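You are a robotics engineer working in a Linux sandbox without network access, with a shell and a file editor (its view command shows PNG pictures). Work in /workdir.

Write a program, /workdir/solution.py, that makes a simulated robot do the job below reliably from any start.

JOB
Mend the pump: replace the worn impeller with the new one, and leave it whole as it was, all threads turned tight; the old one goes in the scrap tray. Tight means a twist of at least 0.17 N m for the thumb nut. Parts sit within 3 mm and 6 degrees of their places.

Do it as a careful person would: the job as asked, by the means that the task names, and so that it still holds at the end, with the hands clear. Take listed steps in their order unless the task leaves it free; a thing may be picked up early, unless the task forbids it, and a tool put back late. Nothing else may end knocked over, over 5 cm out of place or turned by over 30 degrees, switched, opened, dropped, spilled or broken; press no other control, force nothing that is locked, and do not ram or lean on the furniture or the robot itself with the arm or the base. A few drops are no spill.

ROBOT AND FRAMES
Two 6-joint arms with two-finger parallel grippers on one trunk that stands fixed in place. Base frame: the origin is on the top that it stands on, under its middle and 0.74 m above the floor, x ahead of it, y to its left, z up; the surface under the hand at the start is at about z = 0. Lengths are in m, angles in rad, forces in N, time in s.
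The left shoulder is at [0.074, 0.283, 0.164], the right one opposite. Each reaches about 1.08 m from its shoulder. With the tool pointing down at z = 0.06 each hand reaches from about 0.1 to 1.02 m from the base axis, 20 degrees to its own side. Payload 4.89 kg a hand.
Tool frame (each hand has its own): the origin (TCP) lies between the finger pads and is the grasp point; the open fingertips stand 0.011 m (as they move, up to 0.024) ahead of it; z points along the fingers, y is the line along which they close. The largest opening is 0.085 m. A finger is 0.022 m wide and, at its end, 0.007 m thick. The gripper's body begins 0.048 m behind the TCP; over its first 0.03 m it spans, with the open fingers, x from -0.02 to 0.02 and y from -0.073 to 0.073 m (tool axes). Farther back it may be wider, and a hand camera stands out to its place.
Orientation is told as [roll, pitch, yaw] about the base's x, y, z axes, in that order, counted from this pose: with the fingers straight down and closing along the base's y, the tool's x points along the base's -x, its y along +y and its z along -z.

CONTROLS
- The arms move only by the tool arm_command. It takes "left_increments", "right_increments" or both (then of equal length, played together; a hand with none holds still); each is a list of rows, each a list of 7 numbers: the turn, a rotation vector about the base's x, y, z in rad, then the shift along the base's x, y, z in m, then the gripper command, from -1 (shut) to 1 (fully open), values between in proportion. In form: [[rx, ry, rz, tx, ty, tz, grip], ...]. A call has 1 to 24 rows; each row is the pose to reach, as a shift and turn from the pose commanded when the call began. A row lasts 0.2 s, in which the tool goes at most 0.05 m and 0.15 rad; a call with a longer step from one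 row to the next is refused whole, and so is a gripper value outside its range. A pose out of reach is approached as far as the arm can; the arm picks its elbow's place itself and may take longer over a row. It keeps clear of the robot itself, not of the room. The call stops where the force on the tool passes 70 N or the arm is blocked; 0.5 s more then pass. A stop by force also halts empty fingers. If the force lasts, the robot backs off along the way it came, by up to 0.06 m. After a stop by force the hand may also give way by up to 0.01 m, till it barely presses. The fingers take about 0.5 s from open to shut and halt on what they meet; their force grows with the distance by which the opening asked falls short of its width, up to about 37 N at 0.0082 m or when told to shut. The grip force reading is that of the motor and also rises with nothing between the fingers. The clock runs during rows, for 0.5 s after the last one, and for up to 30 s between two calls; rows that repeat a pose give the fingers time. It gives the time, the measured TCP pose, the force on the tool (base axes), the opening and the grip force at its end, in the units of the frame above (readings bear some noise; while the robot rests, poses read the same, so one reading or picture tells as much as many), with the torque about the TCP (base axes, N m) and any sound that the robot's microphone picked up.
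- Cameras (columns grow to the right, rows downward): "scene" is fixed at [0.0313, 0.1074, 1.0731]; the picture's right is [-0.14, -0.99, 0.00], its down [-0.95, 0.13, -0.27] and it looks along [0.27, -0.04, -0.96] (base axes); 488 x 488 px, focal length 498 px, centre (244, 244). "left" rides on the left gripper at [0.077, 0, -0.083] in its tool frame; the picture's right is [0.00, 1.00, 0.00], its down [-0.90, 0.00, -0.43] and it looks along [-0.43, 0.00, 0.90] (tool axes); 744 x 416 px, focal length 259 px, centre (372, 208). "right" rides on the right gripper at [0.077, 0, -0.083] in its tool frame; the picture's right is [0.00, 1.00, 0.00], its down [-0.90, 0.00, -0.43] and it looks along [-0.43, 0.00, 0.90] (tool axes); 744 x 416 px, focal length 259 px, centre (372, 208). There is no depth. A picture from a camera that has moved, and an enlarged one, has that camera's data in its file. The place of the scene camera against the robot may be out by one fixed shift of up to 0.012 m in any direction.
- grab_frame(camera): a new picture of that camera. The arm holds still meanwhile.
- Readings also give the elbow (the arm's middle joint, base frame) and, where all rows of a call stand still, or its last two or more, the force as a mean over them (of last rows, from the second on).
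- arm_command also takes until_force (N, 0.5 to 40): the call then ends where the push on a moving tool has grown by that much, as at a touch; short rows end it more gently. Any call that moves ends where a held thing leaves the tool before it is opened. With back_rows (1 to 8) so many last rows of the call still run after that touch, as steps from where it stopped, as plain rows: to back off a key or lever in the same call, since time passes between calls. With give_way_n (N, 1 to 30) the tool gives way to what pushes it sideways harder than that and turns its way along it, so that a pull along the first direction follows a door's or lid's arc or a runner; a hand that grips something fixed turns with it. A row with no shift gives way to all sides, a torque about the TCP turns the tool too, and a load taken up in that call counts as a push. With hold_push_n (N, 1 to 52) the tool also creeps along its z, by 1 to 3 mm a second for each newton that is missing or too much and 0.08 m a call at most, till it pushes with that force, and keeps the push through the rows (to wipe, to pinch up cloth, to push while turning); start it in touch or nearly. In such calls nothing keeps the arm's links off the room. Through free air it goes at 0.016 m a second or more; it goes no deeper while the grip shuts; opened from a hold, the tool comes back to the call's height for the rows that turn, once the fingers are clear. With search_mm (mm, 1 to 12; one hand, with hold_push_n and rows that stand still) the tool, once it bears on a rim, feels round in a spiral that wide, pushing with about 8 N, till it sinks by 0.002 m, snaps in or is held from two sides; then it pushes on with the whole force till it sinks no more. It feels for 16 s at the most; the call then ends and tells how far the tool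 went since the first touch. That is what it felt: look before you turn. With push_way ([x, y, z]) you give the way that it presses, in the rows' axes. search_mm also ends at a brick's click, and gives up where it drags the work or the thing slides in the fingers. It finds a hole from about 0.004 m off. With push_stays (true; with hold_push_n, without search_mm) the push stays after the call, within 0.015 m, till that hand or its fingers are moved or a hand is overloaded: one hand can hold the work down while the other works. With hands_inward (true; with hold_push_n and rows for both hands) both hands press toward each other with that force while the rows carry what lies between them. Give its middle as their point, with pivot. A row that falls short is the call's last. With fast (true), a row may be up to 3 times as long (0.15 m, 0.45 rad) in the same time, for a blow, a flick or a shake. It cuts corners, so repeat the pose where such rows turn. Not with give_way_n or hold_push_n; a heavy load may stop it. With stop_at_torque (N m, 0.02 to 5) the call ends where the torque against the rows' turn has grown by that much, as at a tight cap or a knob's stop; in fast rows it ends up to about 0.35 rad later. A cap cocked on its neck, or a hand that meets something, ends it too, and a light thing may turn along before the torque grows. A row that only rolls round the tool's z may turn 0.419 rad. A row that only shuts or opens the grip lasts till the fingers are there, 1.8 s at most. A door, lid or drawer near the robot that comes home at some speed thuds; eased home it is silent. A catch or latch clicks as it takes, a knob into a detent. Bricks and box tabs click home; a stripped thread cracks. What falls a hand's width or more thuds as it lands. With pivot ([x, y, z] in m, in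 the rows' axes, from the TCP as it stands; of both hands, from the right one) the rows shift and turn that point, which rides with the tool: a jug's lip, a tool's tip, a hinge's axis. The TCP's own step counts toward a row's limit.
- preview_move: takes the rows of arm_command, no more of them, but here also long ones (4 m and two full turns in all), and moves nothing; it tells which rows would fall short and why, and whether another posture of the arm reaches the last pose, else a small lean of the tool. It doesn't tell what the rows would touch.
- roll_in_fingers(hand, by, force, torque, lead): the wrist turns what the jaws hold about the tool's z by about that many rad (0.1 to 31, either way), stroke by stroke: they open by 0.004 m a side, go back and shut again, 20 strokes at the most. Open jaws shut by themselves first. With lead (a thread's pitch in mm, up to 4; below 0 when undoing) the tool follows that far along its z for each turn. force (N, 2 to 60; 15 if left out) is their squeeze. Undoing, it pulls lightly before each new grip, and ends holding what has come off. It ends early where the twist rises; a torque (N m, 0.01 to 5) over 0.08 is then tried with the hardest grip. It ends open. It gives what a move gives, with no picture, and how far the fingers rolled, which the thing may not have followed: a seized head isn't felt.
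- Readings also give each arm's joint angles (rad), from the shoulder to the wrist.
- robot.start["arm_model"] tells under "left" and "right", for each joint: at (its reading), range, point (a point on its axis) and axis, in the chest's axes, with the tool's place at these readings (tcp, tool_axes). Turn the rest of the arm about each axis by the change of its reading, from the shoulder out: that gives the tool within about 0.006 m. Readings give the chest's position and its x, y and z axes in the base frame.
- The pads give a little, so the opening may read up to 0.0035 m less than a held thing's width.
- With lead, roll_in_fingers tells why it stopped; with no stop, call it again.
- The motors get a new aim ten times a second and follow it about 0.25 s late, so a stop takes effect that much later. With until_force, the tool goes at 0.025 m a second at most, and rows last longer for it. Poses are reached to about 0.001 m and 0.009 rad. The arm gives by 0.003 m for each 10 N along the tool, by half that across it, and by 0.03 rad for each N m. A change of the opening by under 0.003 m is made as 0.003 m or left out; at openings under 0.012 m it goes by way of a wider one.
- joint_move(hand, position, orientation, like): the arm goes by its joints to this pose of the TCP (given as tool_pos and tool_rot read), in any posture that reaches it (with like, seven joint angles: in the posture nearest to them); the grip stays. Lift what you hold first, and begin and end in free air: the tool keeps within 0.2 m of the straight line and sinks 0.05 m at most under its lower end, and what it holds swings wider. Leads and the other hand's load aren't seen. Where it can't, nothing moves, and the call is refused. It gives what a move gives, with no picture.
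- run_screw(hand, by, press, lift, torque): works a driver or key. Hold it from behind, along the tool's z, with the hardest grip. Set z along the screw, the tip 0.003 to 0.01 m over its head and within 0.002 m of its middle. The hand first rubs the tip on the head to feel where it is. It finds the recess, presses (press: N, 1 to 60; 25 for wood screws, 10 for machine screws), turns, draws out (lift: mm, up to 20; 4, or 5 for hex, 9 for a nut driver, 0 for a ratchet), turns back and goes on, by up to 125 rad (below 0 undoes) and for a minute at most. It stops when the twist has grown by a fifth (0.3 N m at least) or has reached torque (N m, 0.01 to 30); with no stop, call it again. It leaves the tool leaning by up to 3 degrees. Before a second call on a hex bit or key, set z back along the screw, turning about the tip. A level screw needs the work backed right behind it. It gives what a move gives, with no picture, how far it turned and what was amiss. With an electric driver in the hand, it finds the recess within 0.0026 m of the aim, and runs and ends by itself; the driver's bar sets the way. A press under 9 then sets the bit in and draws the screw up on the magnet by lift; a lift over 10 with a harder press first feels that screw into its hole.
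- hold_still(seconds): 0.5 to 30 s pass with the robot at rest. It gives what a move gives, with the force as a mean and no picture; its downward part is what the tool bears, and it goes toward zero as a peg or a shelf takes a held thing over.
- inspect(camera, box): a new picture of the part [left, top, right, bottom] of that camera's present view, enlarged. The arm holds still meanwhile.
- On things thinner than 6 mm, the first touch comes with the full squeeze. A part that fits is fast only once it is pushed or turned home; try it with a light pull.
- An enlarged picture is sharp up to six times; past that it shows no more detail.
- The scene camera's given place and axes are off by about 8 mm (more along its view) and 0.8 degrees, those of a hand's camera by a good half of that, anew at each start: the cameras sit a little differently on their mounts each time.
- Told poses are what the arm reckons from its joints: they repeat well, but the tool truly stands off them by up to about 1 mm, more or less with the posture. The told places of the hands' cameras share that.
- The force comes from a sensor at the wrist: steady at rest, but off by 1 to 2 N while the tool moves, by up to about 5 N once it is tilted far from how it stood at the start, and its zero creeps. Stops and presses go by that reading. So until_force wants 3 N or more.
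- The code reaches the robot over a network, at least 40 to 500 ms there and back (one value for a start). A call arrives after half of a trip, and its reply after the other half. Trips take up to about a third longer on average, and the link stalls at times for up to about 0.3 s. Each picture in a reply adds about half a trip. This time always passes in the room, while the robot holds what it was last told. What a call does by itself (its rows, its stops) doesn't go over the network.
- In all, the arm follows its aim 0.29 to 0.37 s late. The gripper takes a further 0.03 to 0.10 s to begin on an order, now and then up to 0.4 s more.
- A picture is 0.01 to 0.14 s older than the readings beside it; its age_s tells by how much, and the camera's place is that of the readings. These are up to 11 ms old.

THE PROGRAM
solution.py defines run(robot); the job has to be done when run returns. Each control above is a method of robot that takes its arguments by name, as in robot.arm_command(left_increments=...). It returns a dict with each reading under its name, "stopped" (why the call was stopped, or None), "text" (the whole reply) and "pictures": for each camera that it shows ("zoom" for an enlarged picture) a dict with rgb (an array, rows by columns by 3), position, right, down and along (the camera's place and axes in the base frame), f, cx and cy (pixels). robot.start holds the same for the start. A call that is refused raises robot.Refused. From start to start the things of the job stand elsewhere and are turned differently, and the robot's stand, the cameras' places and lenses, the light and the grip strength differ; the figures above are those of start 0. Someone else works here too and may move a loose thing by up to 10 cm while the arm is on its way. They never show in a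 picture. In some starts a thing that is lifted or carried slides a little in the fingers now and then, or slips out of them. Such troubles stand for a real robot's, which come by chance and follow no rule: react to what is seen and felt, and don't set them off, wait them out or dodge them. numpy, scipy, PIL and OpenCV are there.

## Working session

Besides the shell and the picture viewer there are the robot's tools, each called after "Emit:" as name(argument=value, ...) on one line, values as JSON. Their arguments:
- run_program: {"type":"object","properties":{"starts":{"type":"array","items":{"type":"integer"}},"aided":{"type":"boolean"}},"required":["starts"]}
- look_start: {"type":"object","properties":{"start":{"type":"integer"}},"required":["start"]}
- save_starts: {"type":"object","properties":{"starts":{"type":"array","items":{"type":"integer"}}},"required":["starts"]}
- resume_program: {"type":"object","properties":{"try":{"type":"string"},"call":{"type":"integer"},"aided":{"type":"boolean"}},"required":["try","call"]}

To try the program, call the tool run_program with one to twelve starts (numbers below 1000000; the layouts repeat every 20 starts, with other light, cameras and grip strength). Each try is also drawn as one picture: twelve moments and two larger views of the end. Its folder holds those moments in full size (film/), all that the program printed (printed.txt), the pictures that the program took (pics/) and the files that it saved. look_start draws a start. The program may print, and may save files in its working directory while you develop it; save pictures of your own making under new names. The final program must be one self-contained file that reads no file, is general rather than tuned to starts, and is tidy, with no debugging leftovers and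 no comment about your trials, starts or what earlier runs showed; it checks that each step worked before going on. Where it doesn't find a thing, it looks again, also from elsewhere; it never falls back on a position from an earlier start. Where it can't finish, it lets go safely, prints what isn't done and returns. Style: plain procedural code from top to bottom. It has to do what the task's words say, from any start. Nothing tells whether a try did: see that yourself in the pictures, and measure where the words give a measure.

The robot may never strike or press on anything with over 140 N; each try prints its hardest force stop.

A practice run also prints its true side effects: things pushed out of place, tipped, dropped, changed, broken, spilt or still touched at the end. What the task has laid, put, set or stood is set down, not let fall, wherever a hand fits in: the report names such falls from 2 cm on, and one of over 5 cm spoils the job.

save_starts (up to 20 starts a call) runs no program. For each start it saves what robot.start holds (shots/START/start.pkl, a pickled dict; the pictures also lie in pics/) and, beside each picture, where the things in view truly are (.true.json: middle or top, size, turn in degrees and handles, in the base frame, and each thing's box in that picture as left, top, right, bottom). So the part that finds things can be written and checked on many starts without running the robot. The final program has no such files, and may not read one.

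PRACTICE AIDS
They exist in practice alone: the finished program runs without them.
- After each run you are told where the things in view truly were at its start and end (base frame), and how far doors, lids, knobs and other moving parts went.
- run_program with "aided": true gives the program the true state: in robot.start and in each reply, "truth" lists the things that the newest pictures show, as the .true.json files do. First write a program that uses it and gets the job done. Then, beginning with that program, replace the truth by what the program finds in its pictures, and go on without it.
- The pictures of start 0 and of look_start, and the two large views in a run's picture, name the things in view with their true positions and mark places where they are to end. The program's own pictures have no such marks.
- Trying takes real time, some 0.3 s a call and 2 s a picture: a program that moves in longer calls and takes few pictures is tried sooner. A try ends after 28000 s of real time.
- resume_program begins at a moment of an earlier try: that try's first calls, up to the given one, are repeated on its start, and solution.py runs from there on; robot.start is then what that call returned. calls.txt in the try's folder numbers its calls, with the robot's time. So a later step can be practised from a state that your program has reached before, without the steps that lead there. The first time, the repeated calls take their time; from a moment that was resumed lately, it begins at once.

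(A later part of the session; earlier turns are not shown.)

View /workdir/pics/m0.png

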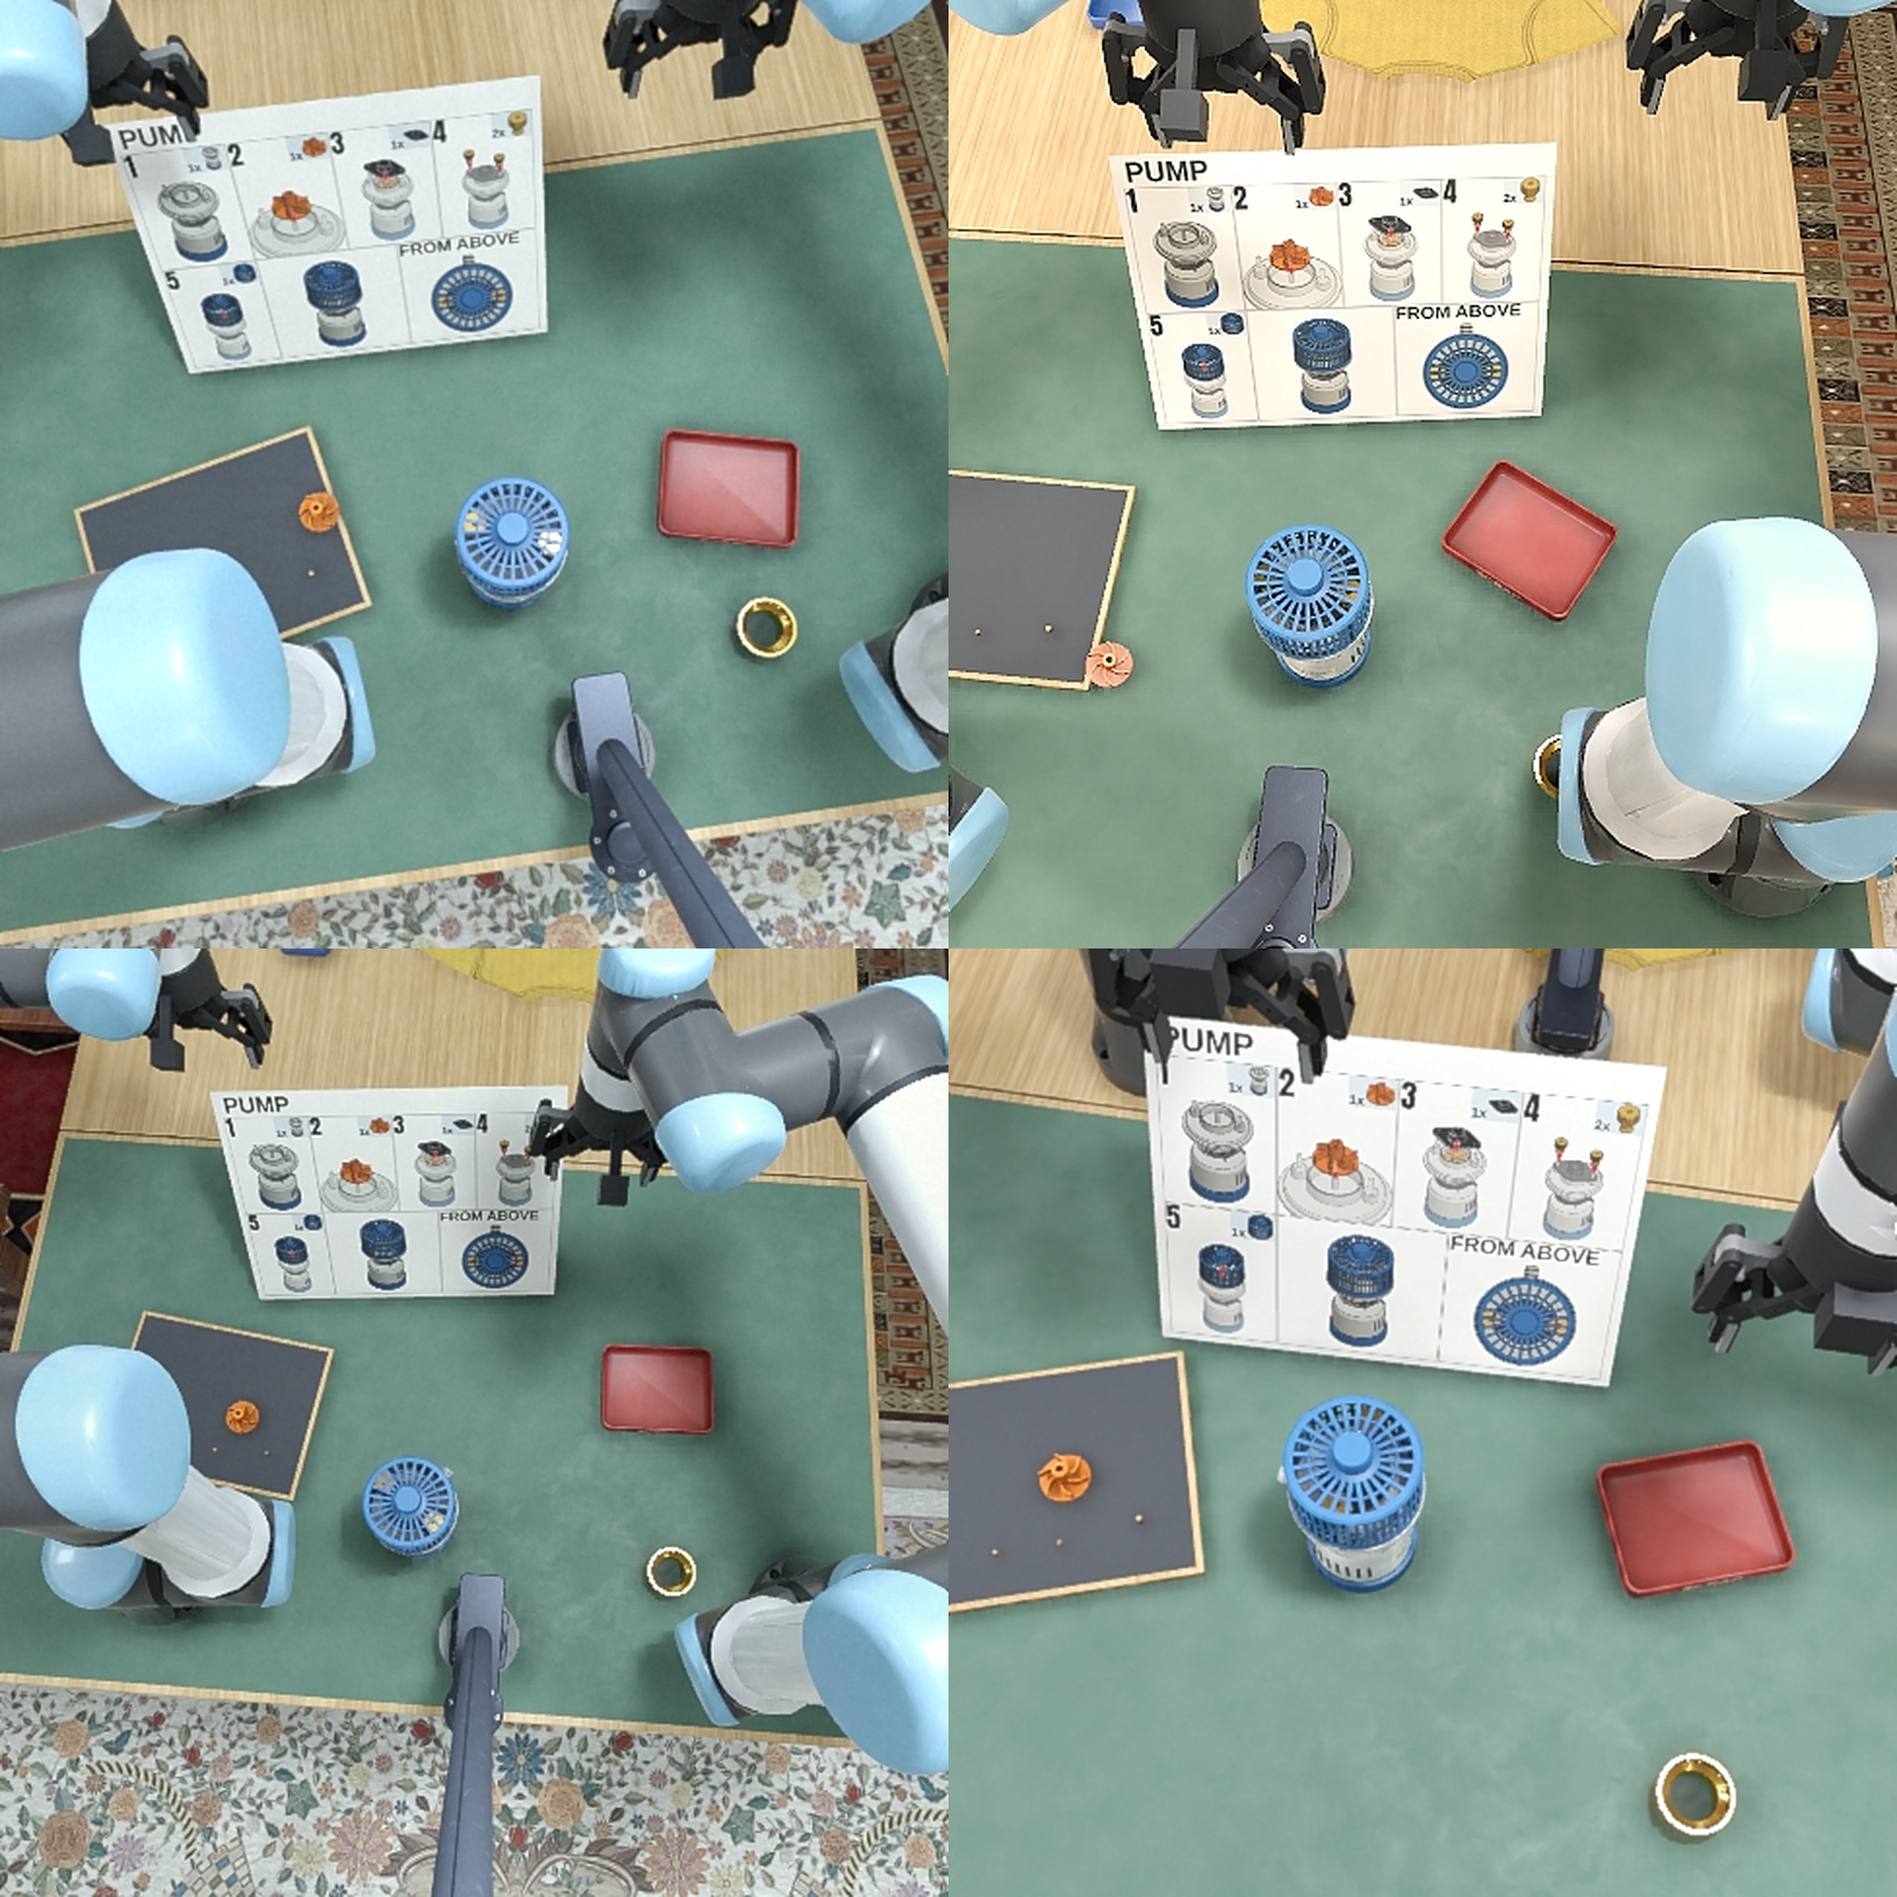

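View /workdir/pics/m1.png

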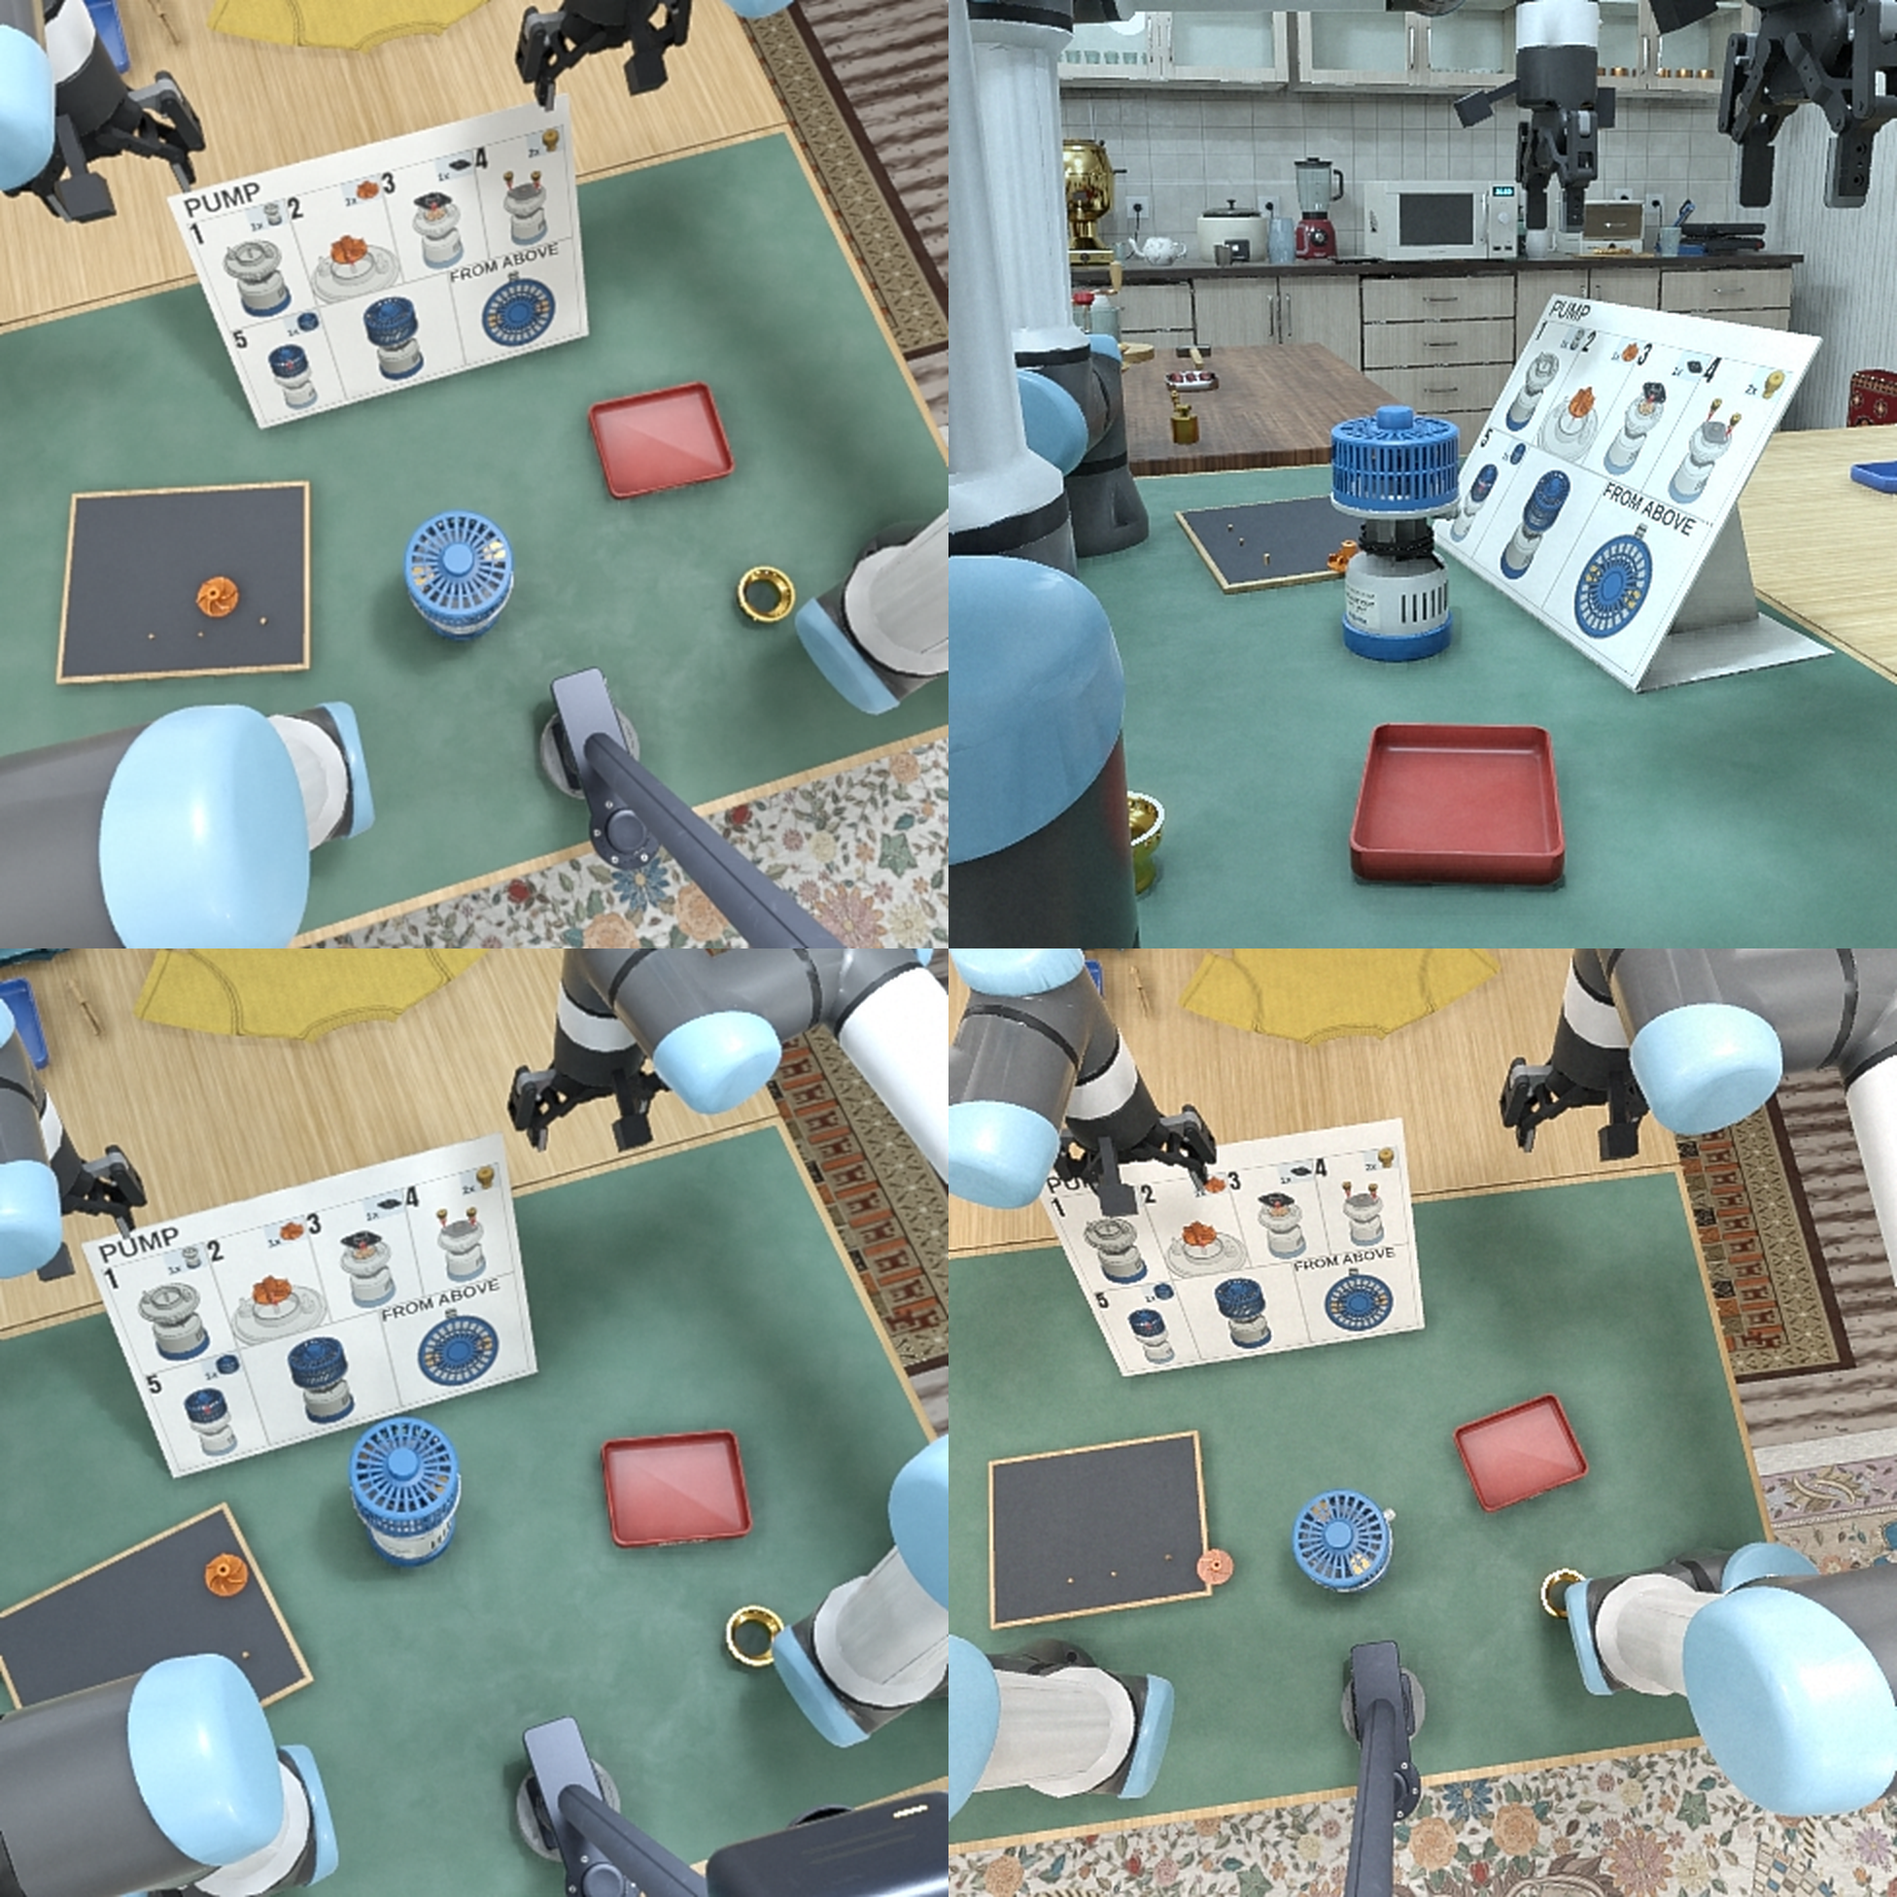

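```bash
cd /workdir; python3 -c "
import json
for i in range(20):
    t=json.load(open(f'shots/{i}/pics/000_scene.true.json'))['things']
    c=json.load(open(f'shots/{i}/pics/000_scene.json'))
    print(i,c['position'],c['f'])
    for x in t:
        if x['name'] in('roof cooler pump','new impeller','scrap','pump leaflet','pump strainer') or i<0: print('   ',x['name'],x.get('centre',x.get('top')),x['size'],x['yaw'])
        elif x['name'] not in ('pump cover','thumb nut'): print('  ??',x)
"
```

```text
0 [0.0313, 0.1074, 1.0731] 498.4
    roof cooler pump [0.213, 0.062, 0.083] [0.108, 0.121, 0.166] -113.0
    new impeller [0.296, 0.264, 0.021] [0.044, 0.042, 0.024] -8.0
    pump strainer [0.207, 0.064, 0.167] [0.106, 0.106, 0.072] -113.0
    scrap [0.257, -0.187, 0.004] [0.144, 0.114] -104.0
    pump leaflet [0.577, 0.187, 0.133] [0.42, 0.193, 0.265] -91.0
1 [-0.0864, -0.0962, 1.0269] 538.7
    roof cooler pump [0.22, -0.001, 0.083] [0.108, 0.121, 0.166] -98.0
    new impeller [0.177, 0.205, 0.017] [0.044, 0.042, 0.024] -149.0
    pump strainer [0.214, -0.001, 0.167] [0.106, 0.106, 0.072] -98.0
    scrap [0.334, -0.204, 0.004] [0.144, 0.114] -121.0
    pump leaflet [0.559, 0.003, 0.133] [0.42, 0.193, 0.265] -84.0
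2 [0.0063, -0.0036, 1.1053] 428.2
    roof cooler pump [0.148, 0.085, 0.083] [0.108, 0.121, 0.166] -124.0
    new impeller [0.268, 0.343, 0.021] [0.044, 0.042, 0.024] 88.0
    pump strainer [0.142, 0.089, 0.167] [0.106, 0.106, 0.072] -124.0
    scrap [0.348, -0.221, 0.004] [0.144, 0.114] -89.0
    pump leaflet [0.559, 0.145, 0.133] [0.42, 0.193, 0.265] -85.0
  ?? {'name': 'scrap tray', 'centre': [0.348, -0.221, 0.011], 'size': [0.15, 0.12, 0.022], 'yaw': -89.0, 'tilt': 0, 'foot_top_z': [0.0, 0.022], 'box': [309, 204, 367, 250]}
3 [0.9287, -0.0035, 1.0337] 633.4
    roof cooler pump [0.578, -0.114, 0.083] [0.108, 0.121, 0.166] 170.0
    new impeller [0.567, -0.377, 0.021] [0.044, 0.042, 0.024] -67.0
    pump strainer [0.579, -0.107, 0.167] [0.106, 0.106, 0.072] 170.0
    scrap [0.513, 0.175, 0.004] [0.144, 0.114] 110.0
  ?? {'name': 'scrap tray', 'centre': [0.513, 0.175, 0.011], 'size': [0.15, 0.12, 0.022], 'yaw': 110.0, 'tilt': 0, 'foot_top_z': [0.0, 0.022], 'box': [333, 253, 436, 334]}
    pump leaflet [0.305, -0.125, 0.133] [0.42, 0.193, 0.265] 92.0
  ?? {'name': 'teapot crown', 'centre': [0.75, 0.19, 0.018], 'size': [0.059, 0.059, 0.036], 'yaw': 96.0, 'tilt': 0, 'foot_top_z': [0.0, 0.036], 'box': [364, 415, 405, 456]}
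4 [0.0155, 0.1234, 1.034] 474.4
    roof cooler pump [0.204, 0.083, 0.083] [0.108, 0.121, 0.166] -88.0
    new impeller [0.276, 0.347, 0.021] [0.044, 0.042, 0.024] 109.0
    pump strainer [0.197, 0.083, 0.167] [0.106, 0.106, 0.072] -88.0
    scrap [0.31, -0.196, 0.004] [0.144, 0.114] -94.0
    pump leaflet [0.564, 0.049, 0.133] [0.42, 0.193, 0.265] -89.0
  ?? {'name': 'scrap tray', 'centre': [0.31, -0.196, 0.011], 'size': [0.15, 0.12, 0.022], 'yaw': -94.0, 'tilt': 0, 'foot_top_z': [0.0, 0.022], 'box': [302, 196, 378, 258]}
5 [0.1313, -0.8022, 0.3775] 553.4
    roof cooler pump [0.34, 0.043, 0.083] [0.108, 0.121, 0.166] -67.0
    new impeller [0.328, 0.219, 0.021] [0.044, 0.042, 0.024] 6.0
    pump strainer [0.334, 0.041, 0.167] [0.106, 0.106, 0.072] -67.0
    scrap [0.306, -0.23, 0.004] [0.144, 0.114] -108.0
    pump leaflet [0.555, 0.109, 0.133] [0.42, 0.193, 0.265] -83.0
  ?? {'name': 'scrap tray', 'centre': [0.306, -0.23, 0.011], 'size': [0.15, 0.12, 0.022], 'yaw': -108.0, 'tilt': 0, 'foot_top_z': [0.0, 0.022], 'box': [206, 372, 317, 456]}
  ?? {'name': 'spares board', 'centre': [0.292, 0.344, 0.01], 'size': [0.28, 0.22, 0.019], 'yaw': -83.0, 'tilt': 0, 'foot_top_z': [0.0, 0.019], 'box': [116, 255, 215, 306]}
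6 [-0.081, 0.142, 1.3579] 670.4
    roof cooler pump [0.336, 0.056, 0.083] [0.108, 0.121, 0.166] -132.0
    new impeller [0.335, 0.263, 0.021] [0.044, 0.042, 0.024] -171.0
    pump strainer [0.331, 0.06, 0.167] [0.106, 0.106, 0.072] -132.0
    scrap [0.279, -0.224, 0.004] [0.144, 0.114] -103.0
    pump leaflet [0.557, 0.082, 0.133] [0.42, 0.193, 0.265] -90.0
  ?? {'name': 'scrap tray', 'centre': [0.279, -0.224, 0.011], 'size': [0.15, 0.12, 0.022], 'yaw': -103.0, 'tilt': 0, 'foot_top_z': [0.0, 0.022], 'box': [309, 248, 387, 309]}
7 [0.0592, -0.0588, 1.0507] 413.3
    roof cooler pump [0.19, 0.012, 0.083] [0.108, 0.121, 0.166] -151.0
    new impeller [0.195, 0.192, 0.018] [0.044, 0.042, 0.024] -96.0
    pump strainer [0.187, 0.017, 0.167] [0.106, 0.106, 0.072] -151.0
    scrap [0.291, -0.216, 0.004] [0.144, 0.114] -77.0
    pump leaflet [0.576, 0.099, 0.133] [0.42, 0.193, 0.265] -88.0
8 [0.8144, -0.1102, 1.0573] 500.3
    roof cooler pump [0.689, -0.036, 0.083] [0.108, 0.121, 0.166] 25.0
    new impeller [0.523, -0.19, 0.02] [0.044, 0.042, 0.024] -61.0
    pump strainer [0.691, -0.042, 0.167] [0.106, 0.106, 0.072] 25.0
    scrap [0.524, 0.207, 0.004] [0.144, 0.114] 122.0
  ?? {'name': 'spares board', 'centre': [0.553, -0.333, 0.01], 'size': [0.28, 0.22, 0.019], 'yaw': 96.0, 'tilt': 0, 'foot_top_z': [0.0, 0.019], 'box': [5, 223, 174, 383]}
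  ?? {'name': 'scrap tray', 'centre': [0.524, 0.207, 0.011], 'size': [0.15, 0.12, 0.022], 'yaw': 122.0, 'tilt': 0, 'foot_top_z': [0.0, 0.022], 'box': [274, 141, 352, 221]}
9 [0.8073, -0.0201, 1.0853] 576.8
    roof cooler pump [0.654, -0.066, 0.083] [0.108, 0.121, 0.166] 140.0
    new impeller [0.633, -0.328, 0.021] [0.044, 0.042, 0.024] -134.0
    pump strainer [0.658, -0.061, 0.167] [0.106, 0.106, 0.072] 140.0
    scrap [0.505, 0.17, 0.004] [0.144, 0.114] 56.0
    pump leaflet [0.284, -0.028, 0.133] [0.42, 0.193, 0.265] 90.0
  ?? {'name': 'scrap tray', 'centre': [0.505, 0.17, 0.011], 'size': [0.15, 0.12, 0.022], 'yaw': 56.0, 'tilt': 0, 'foot_top_z': [0.0, 0.022], 'box': [340, 169, 437, 265]}
  ?? {'name': 'spares board', 'centre': [0.548, -0.388, 0.01], 'size': [0.28, 0.22, 0.019], 'yaw': 85.0, 'tilt': 0, 'foot_top_z': [0.0, 0.019], 'box': [13, 90, 189, 240]}
10 [0.0399, 0.2675, 1.0343] 501.5
    roof cooler pump [0.202, 0.043, 0.083] [0.108, 0.121, 0.166] -154.0
    new impeller [0.184, 0.305, 0.021] [0.044, 0.042, 0.024] -68.0
    pump strainer [0.199, 0.048, 0.167] [0.106, 0.106, 0.072] -154.0
    scrap [0.298, -0.201, 0.004] [0.144, 0.114] -119.0
    pump leaflet [0.559, 0.104, 0.133] [0.42, 0.193, 0.265] -87.0
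  ?? {'name': 'scrap tray', 'centre': [0.298, -0.201, 0.011], 'size': [0.15, 0.12, 0.022], 'yaw': -119.0, 'tilt': 0, 'foot_top_z': [0.0, 0.022], 'box': [229, 167, 308, 235]}
11 [0.2848, -0.2243, 1.1363] 567.1
    roof cooler pump [0.18, -0.088, 0.083] [0.108, 0.121, 0.166] 83.0
    new impeller [-0.104, -0.227, 0.021] [0.044, 0.042, 0.024] -150.0
    pump strainer [0.186, -0.089, 0.167] [0.106, 0.106, 0.072] 83.0
    scrap [0.156, 0.165, 0.004] [0.144, 0.114] 33.0
  ?? {'name': 'teapot crown', 'centre': [0.382, 0.028, 0.018], 'size': [0.059, 0.059, 0.036], 'yaw': 51.0, 'tilt': 0, 'foot_top_z': [0.0, 0.036], 'box': [359, 325, 391, 356]}
12 [0.0411, 0.0417, 1.0391] 443.6
    roof cooler pump [0.182, 0.009, 0.083] [0.108, 0.121, 0.166] -72.0
    new impeller [0.249, 0.192, 0.019] [0.044, 0.042, 0.024] -95.0
    pump strainer [0.176, 0.007, 0.167] [0.106, 0.106, 0.072] -72.0
    scrap [0.33, -0.212, 0.004] [0.144, 0.114] -69.0
    pump leaflet [0.56, 0.079, 0.133] [0.42, 0.193, 0.265] -95.0
  ?? {'name': 'scrap tray', 'centre': [0.33, -0.212, 0.011], 'size': [0.15, 0.12, 0.022], 'yaw': -69.0, 'tilt': 0, 'foot_top_z': [0.0, 0.022], 'box': [303, 194, 380, 262]}
13 [-0.076, 0.0529, 1.0209] 552.9
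    roof cooler pump [0.257, 0.005, 0.083] [0.108, 0.121, 0.166] -138.0
    new impeller [0.306, 0.23, 0.021] [0.044, 0.042, 0.024] 106.0
    pump strainer [0.253, 0.01, 0.167] [0.106, 0.106, 0.072] -138.0
    scrap [0.392, -0.185, 0.004] [0.144, 0.114] -76.0
    pump leaflet [0.575, 0.151, 0.133] [0.42, 0.193, 0.265] -90.0
  ?? {'name': 'spares board', 'centre': [0.292, 0.288, 0.01], 'size': [0.28, 0.22, 0.019], 'yaw': -107.0, 'tilt': 0, 'foot_top_z': [0.0, 0.019], 'box': [20, 252, 180, 382]}
14 [0.0768, 0.7687, 0.6085] 580.5
    roof cooler pump [0.256, 0.079, 0.083] [0.108, 0.121, 0.166] -111.0
    new impeller [0.293, 0.282, 0.021] [0.044, 0.042, 0.024] 4.0
    pump strainer [0.25, 0.081, 0.167] [0.106, 0.106, 0.072] -111.0
    scrap [0.271, -0.113, 0.004] [0.144, 0.114] -96.0
    pump leaflet [0.57, 0.086, 0.133] [0.42, 0.193, 0.265] -94.0
  ?? {'name': 'spares board', 'centre': [0.278, 0.394, 0.01], 'size': [0.28, 0.22, 0.019], 'yaw': -82.0, 'tilt': 0, 'foot_top_z': [0.0, 0.019], 'box': [130, 402, 337, 488]}
15 [-0.0612, -0.0286, 1.0298] 493.3
    roof cooler pump [0.177, 0.059, 0.083] [0.108, 0.121, 0.166] -45.0
    new impeller [0.21, 0.294, 0.021] [0.044, 0.042, 0.024] -46.0
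    pump strainer [0.173, 0.054, 0.167] [0.106, 0.106, 0.072] -45.0
    scrap [0.312, -0.224, 0.004] [0.144, 0.114] -119.0
    pump leaflet [0.565, 0.079, 0.133] [0.42, 0.193, 0.265] -90.0
  ?? {'name': 'scrap tray', 'centre': [0.312, -0.224, 0.011], 'size': [0.15, 0.12, 0.022], 'yaw': -119.0, 'tilt': 0, 'foot_top_z': [0.0, 0.022], 'box': [317, 227, 404, 307]}
16 [0.0033, 0.0903, 1.0183] 570.2
    roof cooler pump [0.328, 0.017, 0.083] [0.108, 0.121, 0.166] -101.0
    new impeller [0.188, 0.295, 0.021] [0.044, 0.042, 0.024] -95.0
    pump strainer [0.322, 0.019, 0.167] [0.106, 0.106, 0.072] -101.0
    scrap [0.282, -0.165, 0.004] [0.144, 0.114] -72.0
    pump leaflet [0.558, 0.041, 0.133] [0.42, 0.193, 0.265] -86.0
  ?? {'name': 'spares board', 'centre': [0.304, 0.349, 0.01], 'size': [0.28, 0.22, 0.019], 'yaw': -96.0, 'tilt': 0, 'foot_top_z': [0.0, 0.019], 'box': [0, 286, 149, 430]}
17 [-0.0801, -0.0164, 0.8316] 182.1
    roof cooler pump [0.187, 0.037, 0.083] [0.108, 0.121, 0.166] -66.0
    new impeller [0.173, 0.269, 0.021] [0.044, 0.042, 0.024] -158.0
    pump strainer [0.182, 0.035, 0.167] [0.106, 0.106, 0.072] -66.0
    scrap [0.264, -0.194, 0.004] [0.144, 0.114] -109.0
    pump leaflet [0.573, 0.023, 0.133] [0.42, 0.193, 0.265] -93.0
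  ?? {'name': 'scrap tray', 'centre': [0.264, -0.194, 0.011], 'size': [0.15, 0.12, 0.022], 'yaw': -109.0, 'tilt': 0, 'foot_top_z': [0.0, 0.022], 'box': [246, 259, 278, 286]}
18 [-0.0856, 0.0091, 0.8255] 200.2
    roof cooler pump [0.188, 0.087, 0.083] [0.108, 0.121, 0.166] -112.0
    new impeller [0.249, 0.298, 0.021] [0.044, 0.042, 0.024] -157.0
    pump strainer [0.182, 0.089, 0.167] [0.106, 0.106, 0.072] -112.0
    scrap [0.343, -0.169, 0.004] [0.144, 0.114] -101.0
    pump leaflet [0.564, 0.123, 0.133] [0.42, 0.193, 0.265] -92.0
  ?? {'name': 'scrap tray', 'centre': [0.343, -0.169, 0.011], 'size': [0.15, 0.12, 0.022], 'yaw': -101.0, 'tilt': 0, 'foot_top_z': [0.0, 0.022], 'box': [274, 233, 311, 265]}
19 [0.0452, 0.1032, 1.0642] 544.2
    roof cooler pump [0.288, 0.074, 0.083] [0.108, 0.121, 0.166] -98.0
    new impeller [0.18, 0.206, 0.017] [0.044, 0.042, 0.024] -151.0
    pump strainer [0.282, 0.075, 0.167] [0.106, 0.106, 0.072] -98.0
    scrap [0.37, -0.198, 0.004] [0.144, 0.114] -75.0
    pump leaflet [0.578, 0.061, 0.133] [0.42, 0.193, 0.265] -91.0
  ?? {'name': 'scrap tray', 'centre': [0.37, -0.198, 0.011], 'size': [0.15, 0.12, 0.022], 'yaw': -75.0, 'tilt': 0, 'foot_top_z': [0.0, 0.022], 'box': [339, 205, 429, 281]}
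```

```bash
cd /workdir; python3 -c "
from PIL import Image
im=Image.new('RGB',(488*4,488*3))
for k,i in enumerate(range(8,20)):
    a=Image.open(f'shots/{i}/pics/000_scene.png'); print(i,a.size)
    im.paste(a,((k%4)*488,(k//4)*488))
im.save(f'pics/m2.png')
"
python3 -c "
import pickle
for i in range(20):
    s=pickle.load(open(f'shots/{i}/start.pkl','rb'))
    print(i,s['left_tool_pos'],s['left_tool_rot'],s['right_tool_pos'],s['right_tool_rot'],s['chest position'],s['arm_model']['left']['point'][0],s['arm_model']['right']['point'][0],s['pictures']['left']['f'],s['pictures']['right']['f'],s['pictures']['left']['rgb'].shape)
"
```

```text
8 (488, 488)
9 (488, 488)
10 (488, 488)
11 (488, 488)
12 (488, 488)
13 (488, 488)
14 (488, 488)
15 (488, 488)
16 (488, 488)
17 (488, 488)
18 (488, 488)
19 (488, 488)
0 [0.5626, 0.3376, 0.3449] [0.0, 0.0, 0.0] [0.5449, -0.133, 0.3472] [0.0, 0.002, 0.0] [-0.0001, 0.0001, 0.1639] [0.06, 0.42, 0.0] [0.06, -0.42, 0.0] 259.4 259.4 (416, 744, 3)
1 [0.4709, 0.0625, 0.4332] [0.0, 0.0, 0.002] [0.5331, -0.2991, 0.4285] [0.0, 0.0, 0.0] [-0.0001, -0.0, 0.1642] [0.06, 0.42, 0.0] [0.06, -0.42, 0.0] 259.4 259.4 (416, 744, 3)
2 [0.5948, 0.334, 0.3338] [0.0, 0.0, 0.002] [0.4662, -0.089, 0.3591] [0.0, -0.002, 0.0] [0.0001, -0.0, 0.1641] [0.06, 0.42, 0.0] [0.06, -0.42, 0.0] 259.4 259.4 (416, 744, 3)
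3 [0.5345, 0.1695, 0.3697] [0.0, 0.0, -0.002] [0.4316, -0.1968, 0.4399] [0.0, 0.0, 0.0] [-0.0001, -0.0001, 0.164] [0.06, 0.42, 0.0] [0.06, -0.42, 0.0] 259.4 259.4 (416, 744, 3)
4 [0.4973, 0.2604, 0.4377] [0.0, 0.0, 0.0] [0.5408, -0.1495, 0.3696] [0.0, 0.002, -0.002] [-0.0, 0.0, 0.164] [0.06, 0.42, 0.0] [0.06, -0.42, 0.0] 259.4 259.4 (416, 744, 3)
5 [0.5278, 0.1899, 0.3475] [0.0, 0.002, 0.0] [0.5148, -0.2229, 0.3728] [0.002, 0.001, 0.0] [-0.0001, -0.0002, 0.164] [0.06, 0.42, 0.0] [0.06, -0.42, 0.0] 259.4 259.4 (416, 744, 3)
6 [0.5435, 0.2819, 0.3868] [0.0, -0.002, -0.003] [0.5313, -0.1809, 0.3659] [0.002, 0.0, 0.0] [0.0, -0.0001, 0.164] [0.06, 0.42, 0.0] [0.06, -0.42, 0.0] 259.4 259.4 (416, 744, 3)
7 [0.54, 0.1529, 0.3449] [0.0, 0.0, 0.002] [0.4983, -0.2578, 0.4079] [0.0, 0.0, 0.0] [0.0002, 0.0001, 0.1641] [0.06, 0.42, 0.0] [0.06, -0.42, 0.0] 259.4 259.4 (416, 744, 3)
8 [0.4991, 0.2563, 0.4186] [0.0, 0.002, 0.0] [0.5479, -0.2509, 0.3738] [0.003, 0.0, -0.002] [0.0, -0.0, 0.164] [0.06, 0.42, 0.0] [0.06, -0.42, 0.0] 259.4 259.4 (416, 744, 3)
9 [0.4531, 0.1426, 0.4037] [0.0, 0.0, 0.0] [0.5694, -0.3099, 0.4042] [0.0, 0.0, 0.0] [-0.0001, 0.0001, 0.1639] [0.06, 0.42, 0.0] [0.06, -0.42, 0.0] 259.4 259.4 (416, 744, 3)
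10 [0.4494, 0.1531, 0.4128] [0.0, 0.0, 0.0] [0.442, -0.1738, 0.4278] [0.0, -0.002, 0.0] [0.0, -0.0001, 0.164] [0.06, 0.42, 0.0] [0.06, -0.42, 0.0] 259.4 259.4 (416, 744, 3)
11 [0.4645, 0.098, 0.4361] [0.0, 0.0, 0.002] [0.4612, -0.3196, 0.4218] [0.0, 0.002, -0.002] [-0.0001, -0.0001, 0.164] [0.06, 0.42, 0.0] [0.06, -0.42, 0.0] 259.4 259.4 (416, 744, 3)
12 [0.5388, 0.1581, 0.3823] [0.0, 0.0, 0.0] [0.4633, -0.3164, 0.3466] [0.0, 0.0, 0.0] [0.0001, -0.0, 0.164] [0.06, 0.42, 0.0] [0.06, -0.42, 0.0] 259.4 259.4 (416, 744, 3)
13 [0.5196, 0.2113, 0.3377] [0.0, 0.0, 0.0] [0.47, -0.3059, 0.44] [0.0, 0.0, 0.0] [0.0, 0.0001, 0.1641] [0.06, 0.42, 0.0] [0.06, -0.42, 0.0] 259.4 259.4 (416, 744, 3)
14 [0.443, 0.3441, 0.3926] [0.0, -0.002, 0.0] [0.4605, -0.1139, 0.4255] [0.0, 0.0, 0.002] [-0.0, 0.0, 0.1639] [0.06, 0.42, 0.0] [0.06, -0.42, 0.0] 259.4 259.4 (416, 744, 3)
15 [0.5166, 0.2196, 0.403] [0.0, 0.0, 0.001] [0.5311, -0.1818, 0.3622] [0.0, 0.0, 0.0] [0.0001, -0.0001, 0.1639] [0.06, 0.42, 0.0] [0.06, -0.42, 0.0] 259.4 259.4 (416, 744, 3)
16 [0.5101, 0.2337, 0.3777] [0.0, 0.0, 0.0] [0.507, -0.2408, 0.4175] [0.0, 0.002, 0.0] [0.0, -0.0001, 0.164] [0.06, 0.42, 0.0] [0.06, -0.42, 0.0] 259.4 259.4 (416, 744, 3)
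17 [0.5073, 0.2398, 0.4068] [0.004, 0.002, 0.003] [0.5159, -0.2212, 0.335] [0.0, 0.002, -0.002] [0.0001, 0.0001, 0.1638] [0.06, 0.42, 0.0] [0.06, -0.42, 0.0] 259.4 259.4 (416, 744, 3)
18 [0.5956, 0.3468, 0.3714] [0.0, 0.0, 0.002] [0.4666, -0.0868, 0.3475] [0.0, 0.0, 0.0] [0.0, -0.0, 0.1641] [0.06, 0.42, 0.0] [0.06, -0.42, 0.0] 259.4 259.4 (416, 744, 3)
19 [0.5633, 0.36, 0.3875] [0.0, -0.002, 0.002] [0.4567, -0.1286, 0.4255] [0.0, 0.0, 0.002] [-0.0001, -0.0, 0.1641] [0.06, 0.42, 0.0] [0.06, -0.42, 0.0] 259.4 259.4 (416, 744, 3)
```

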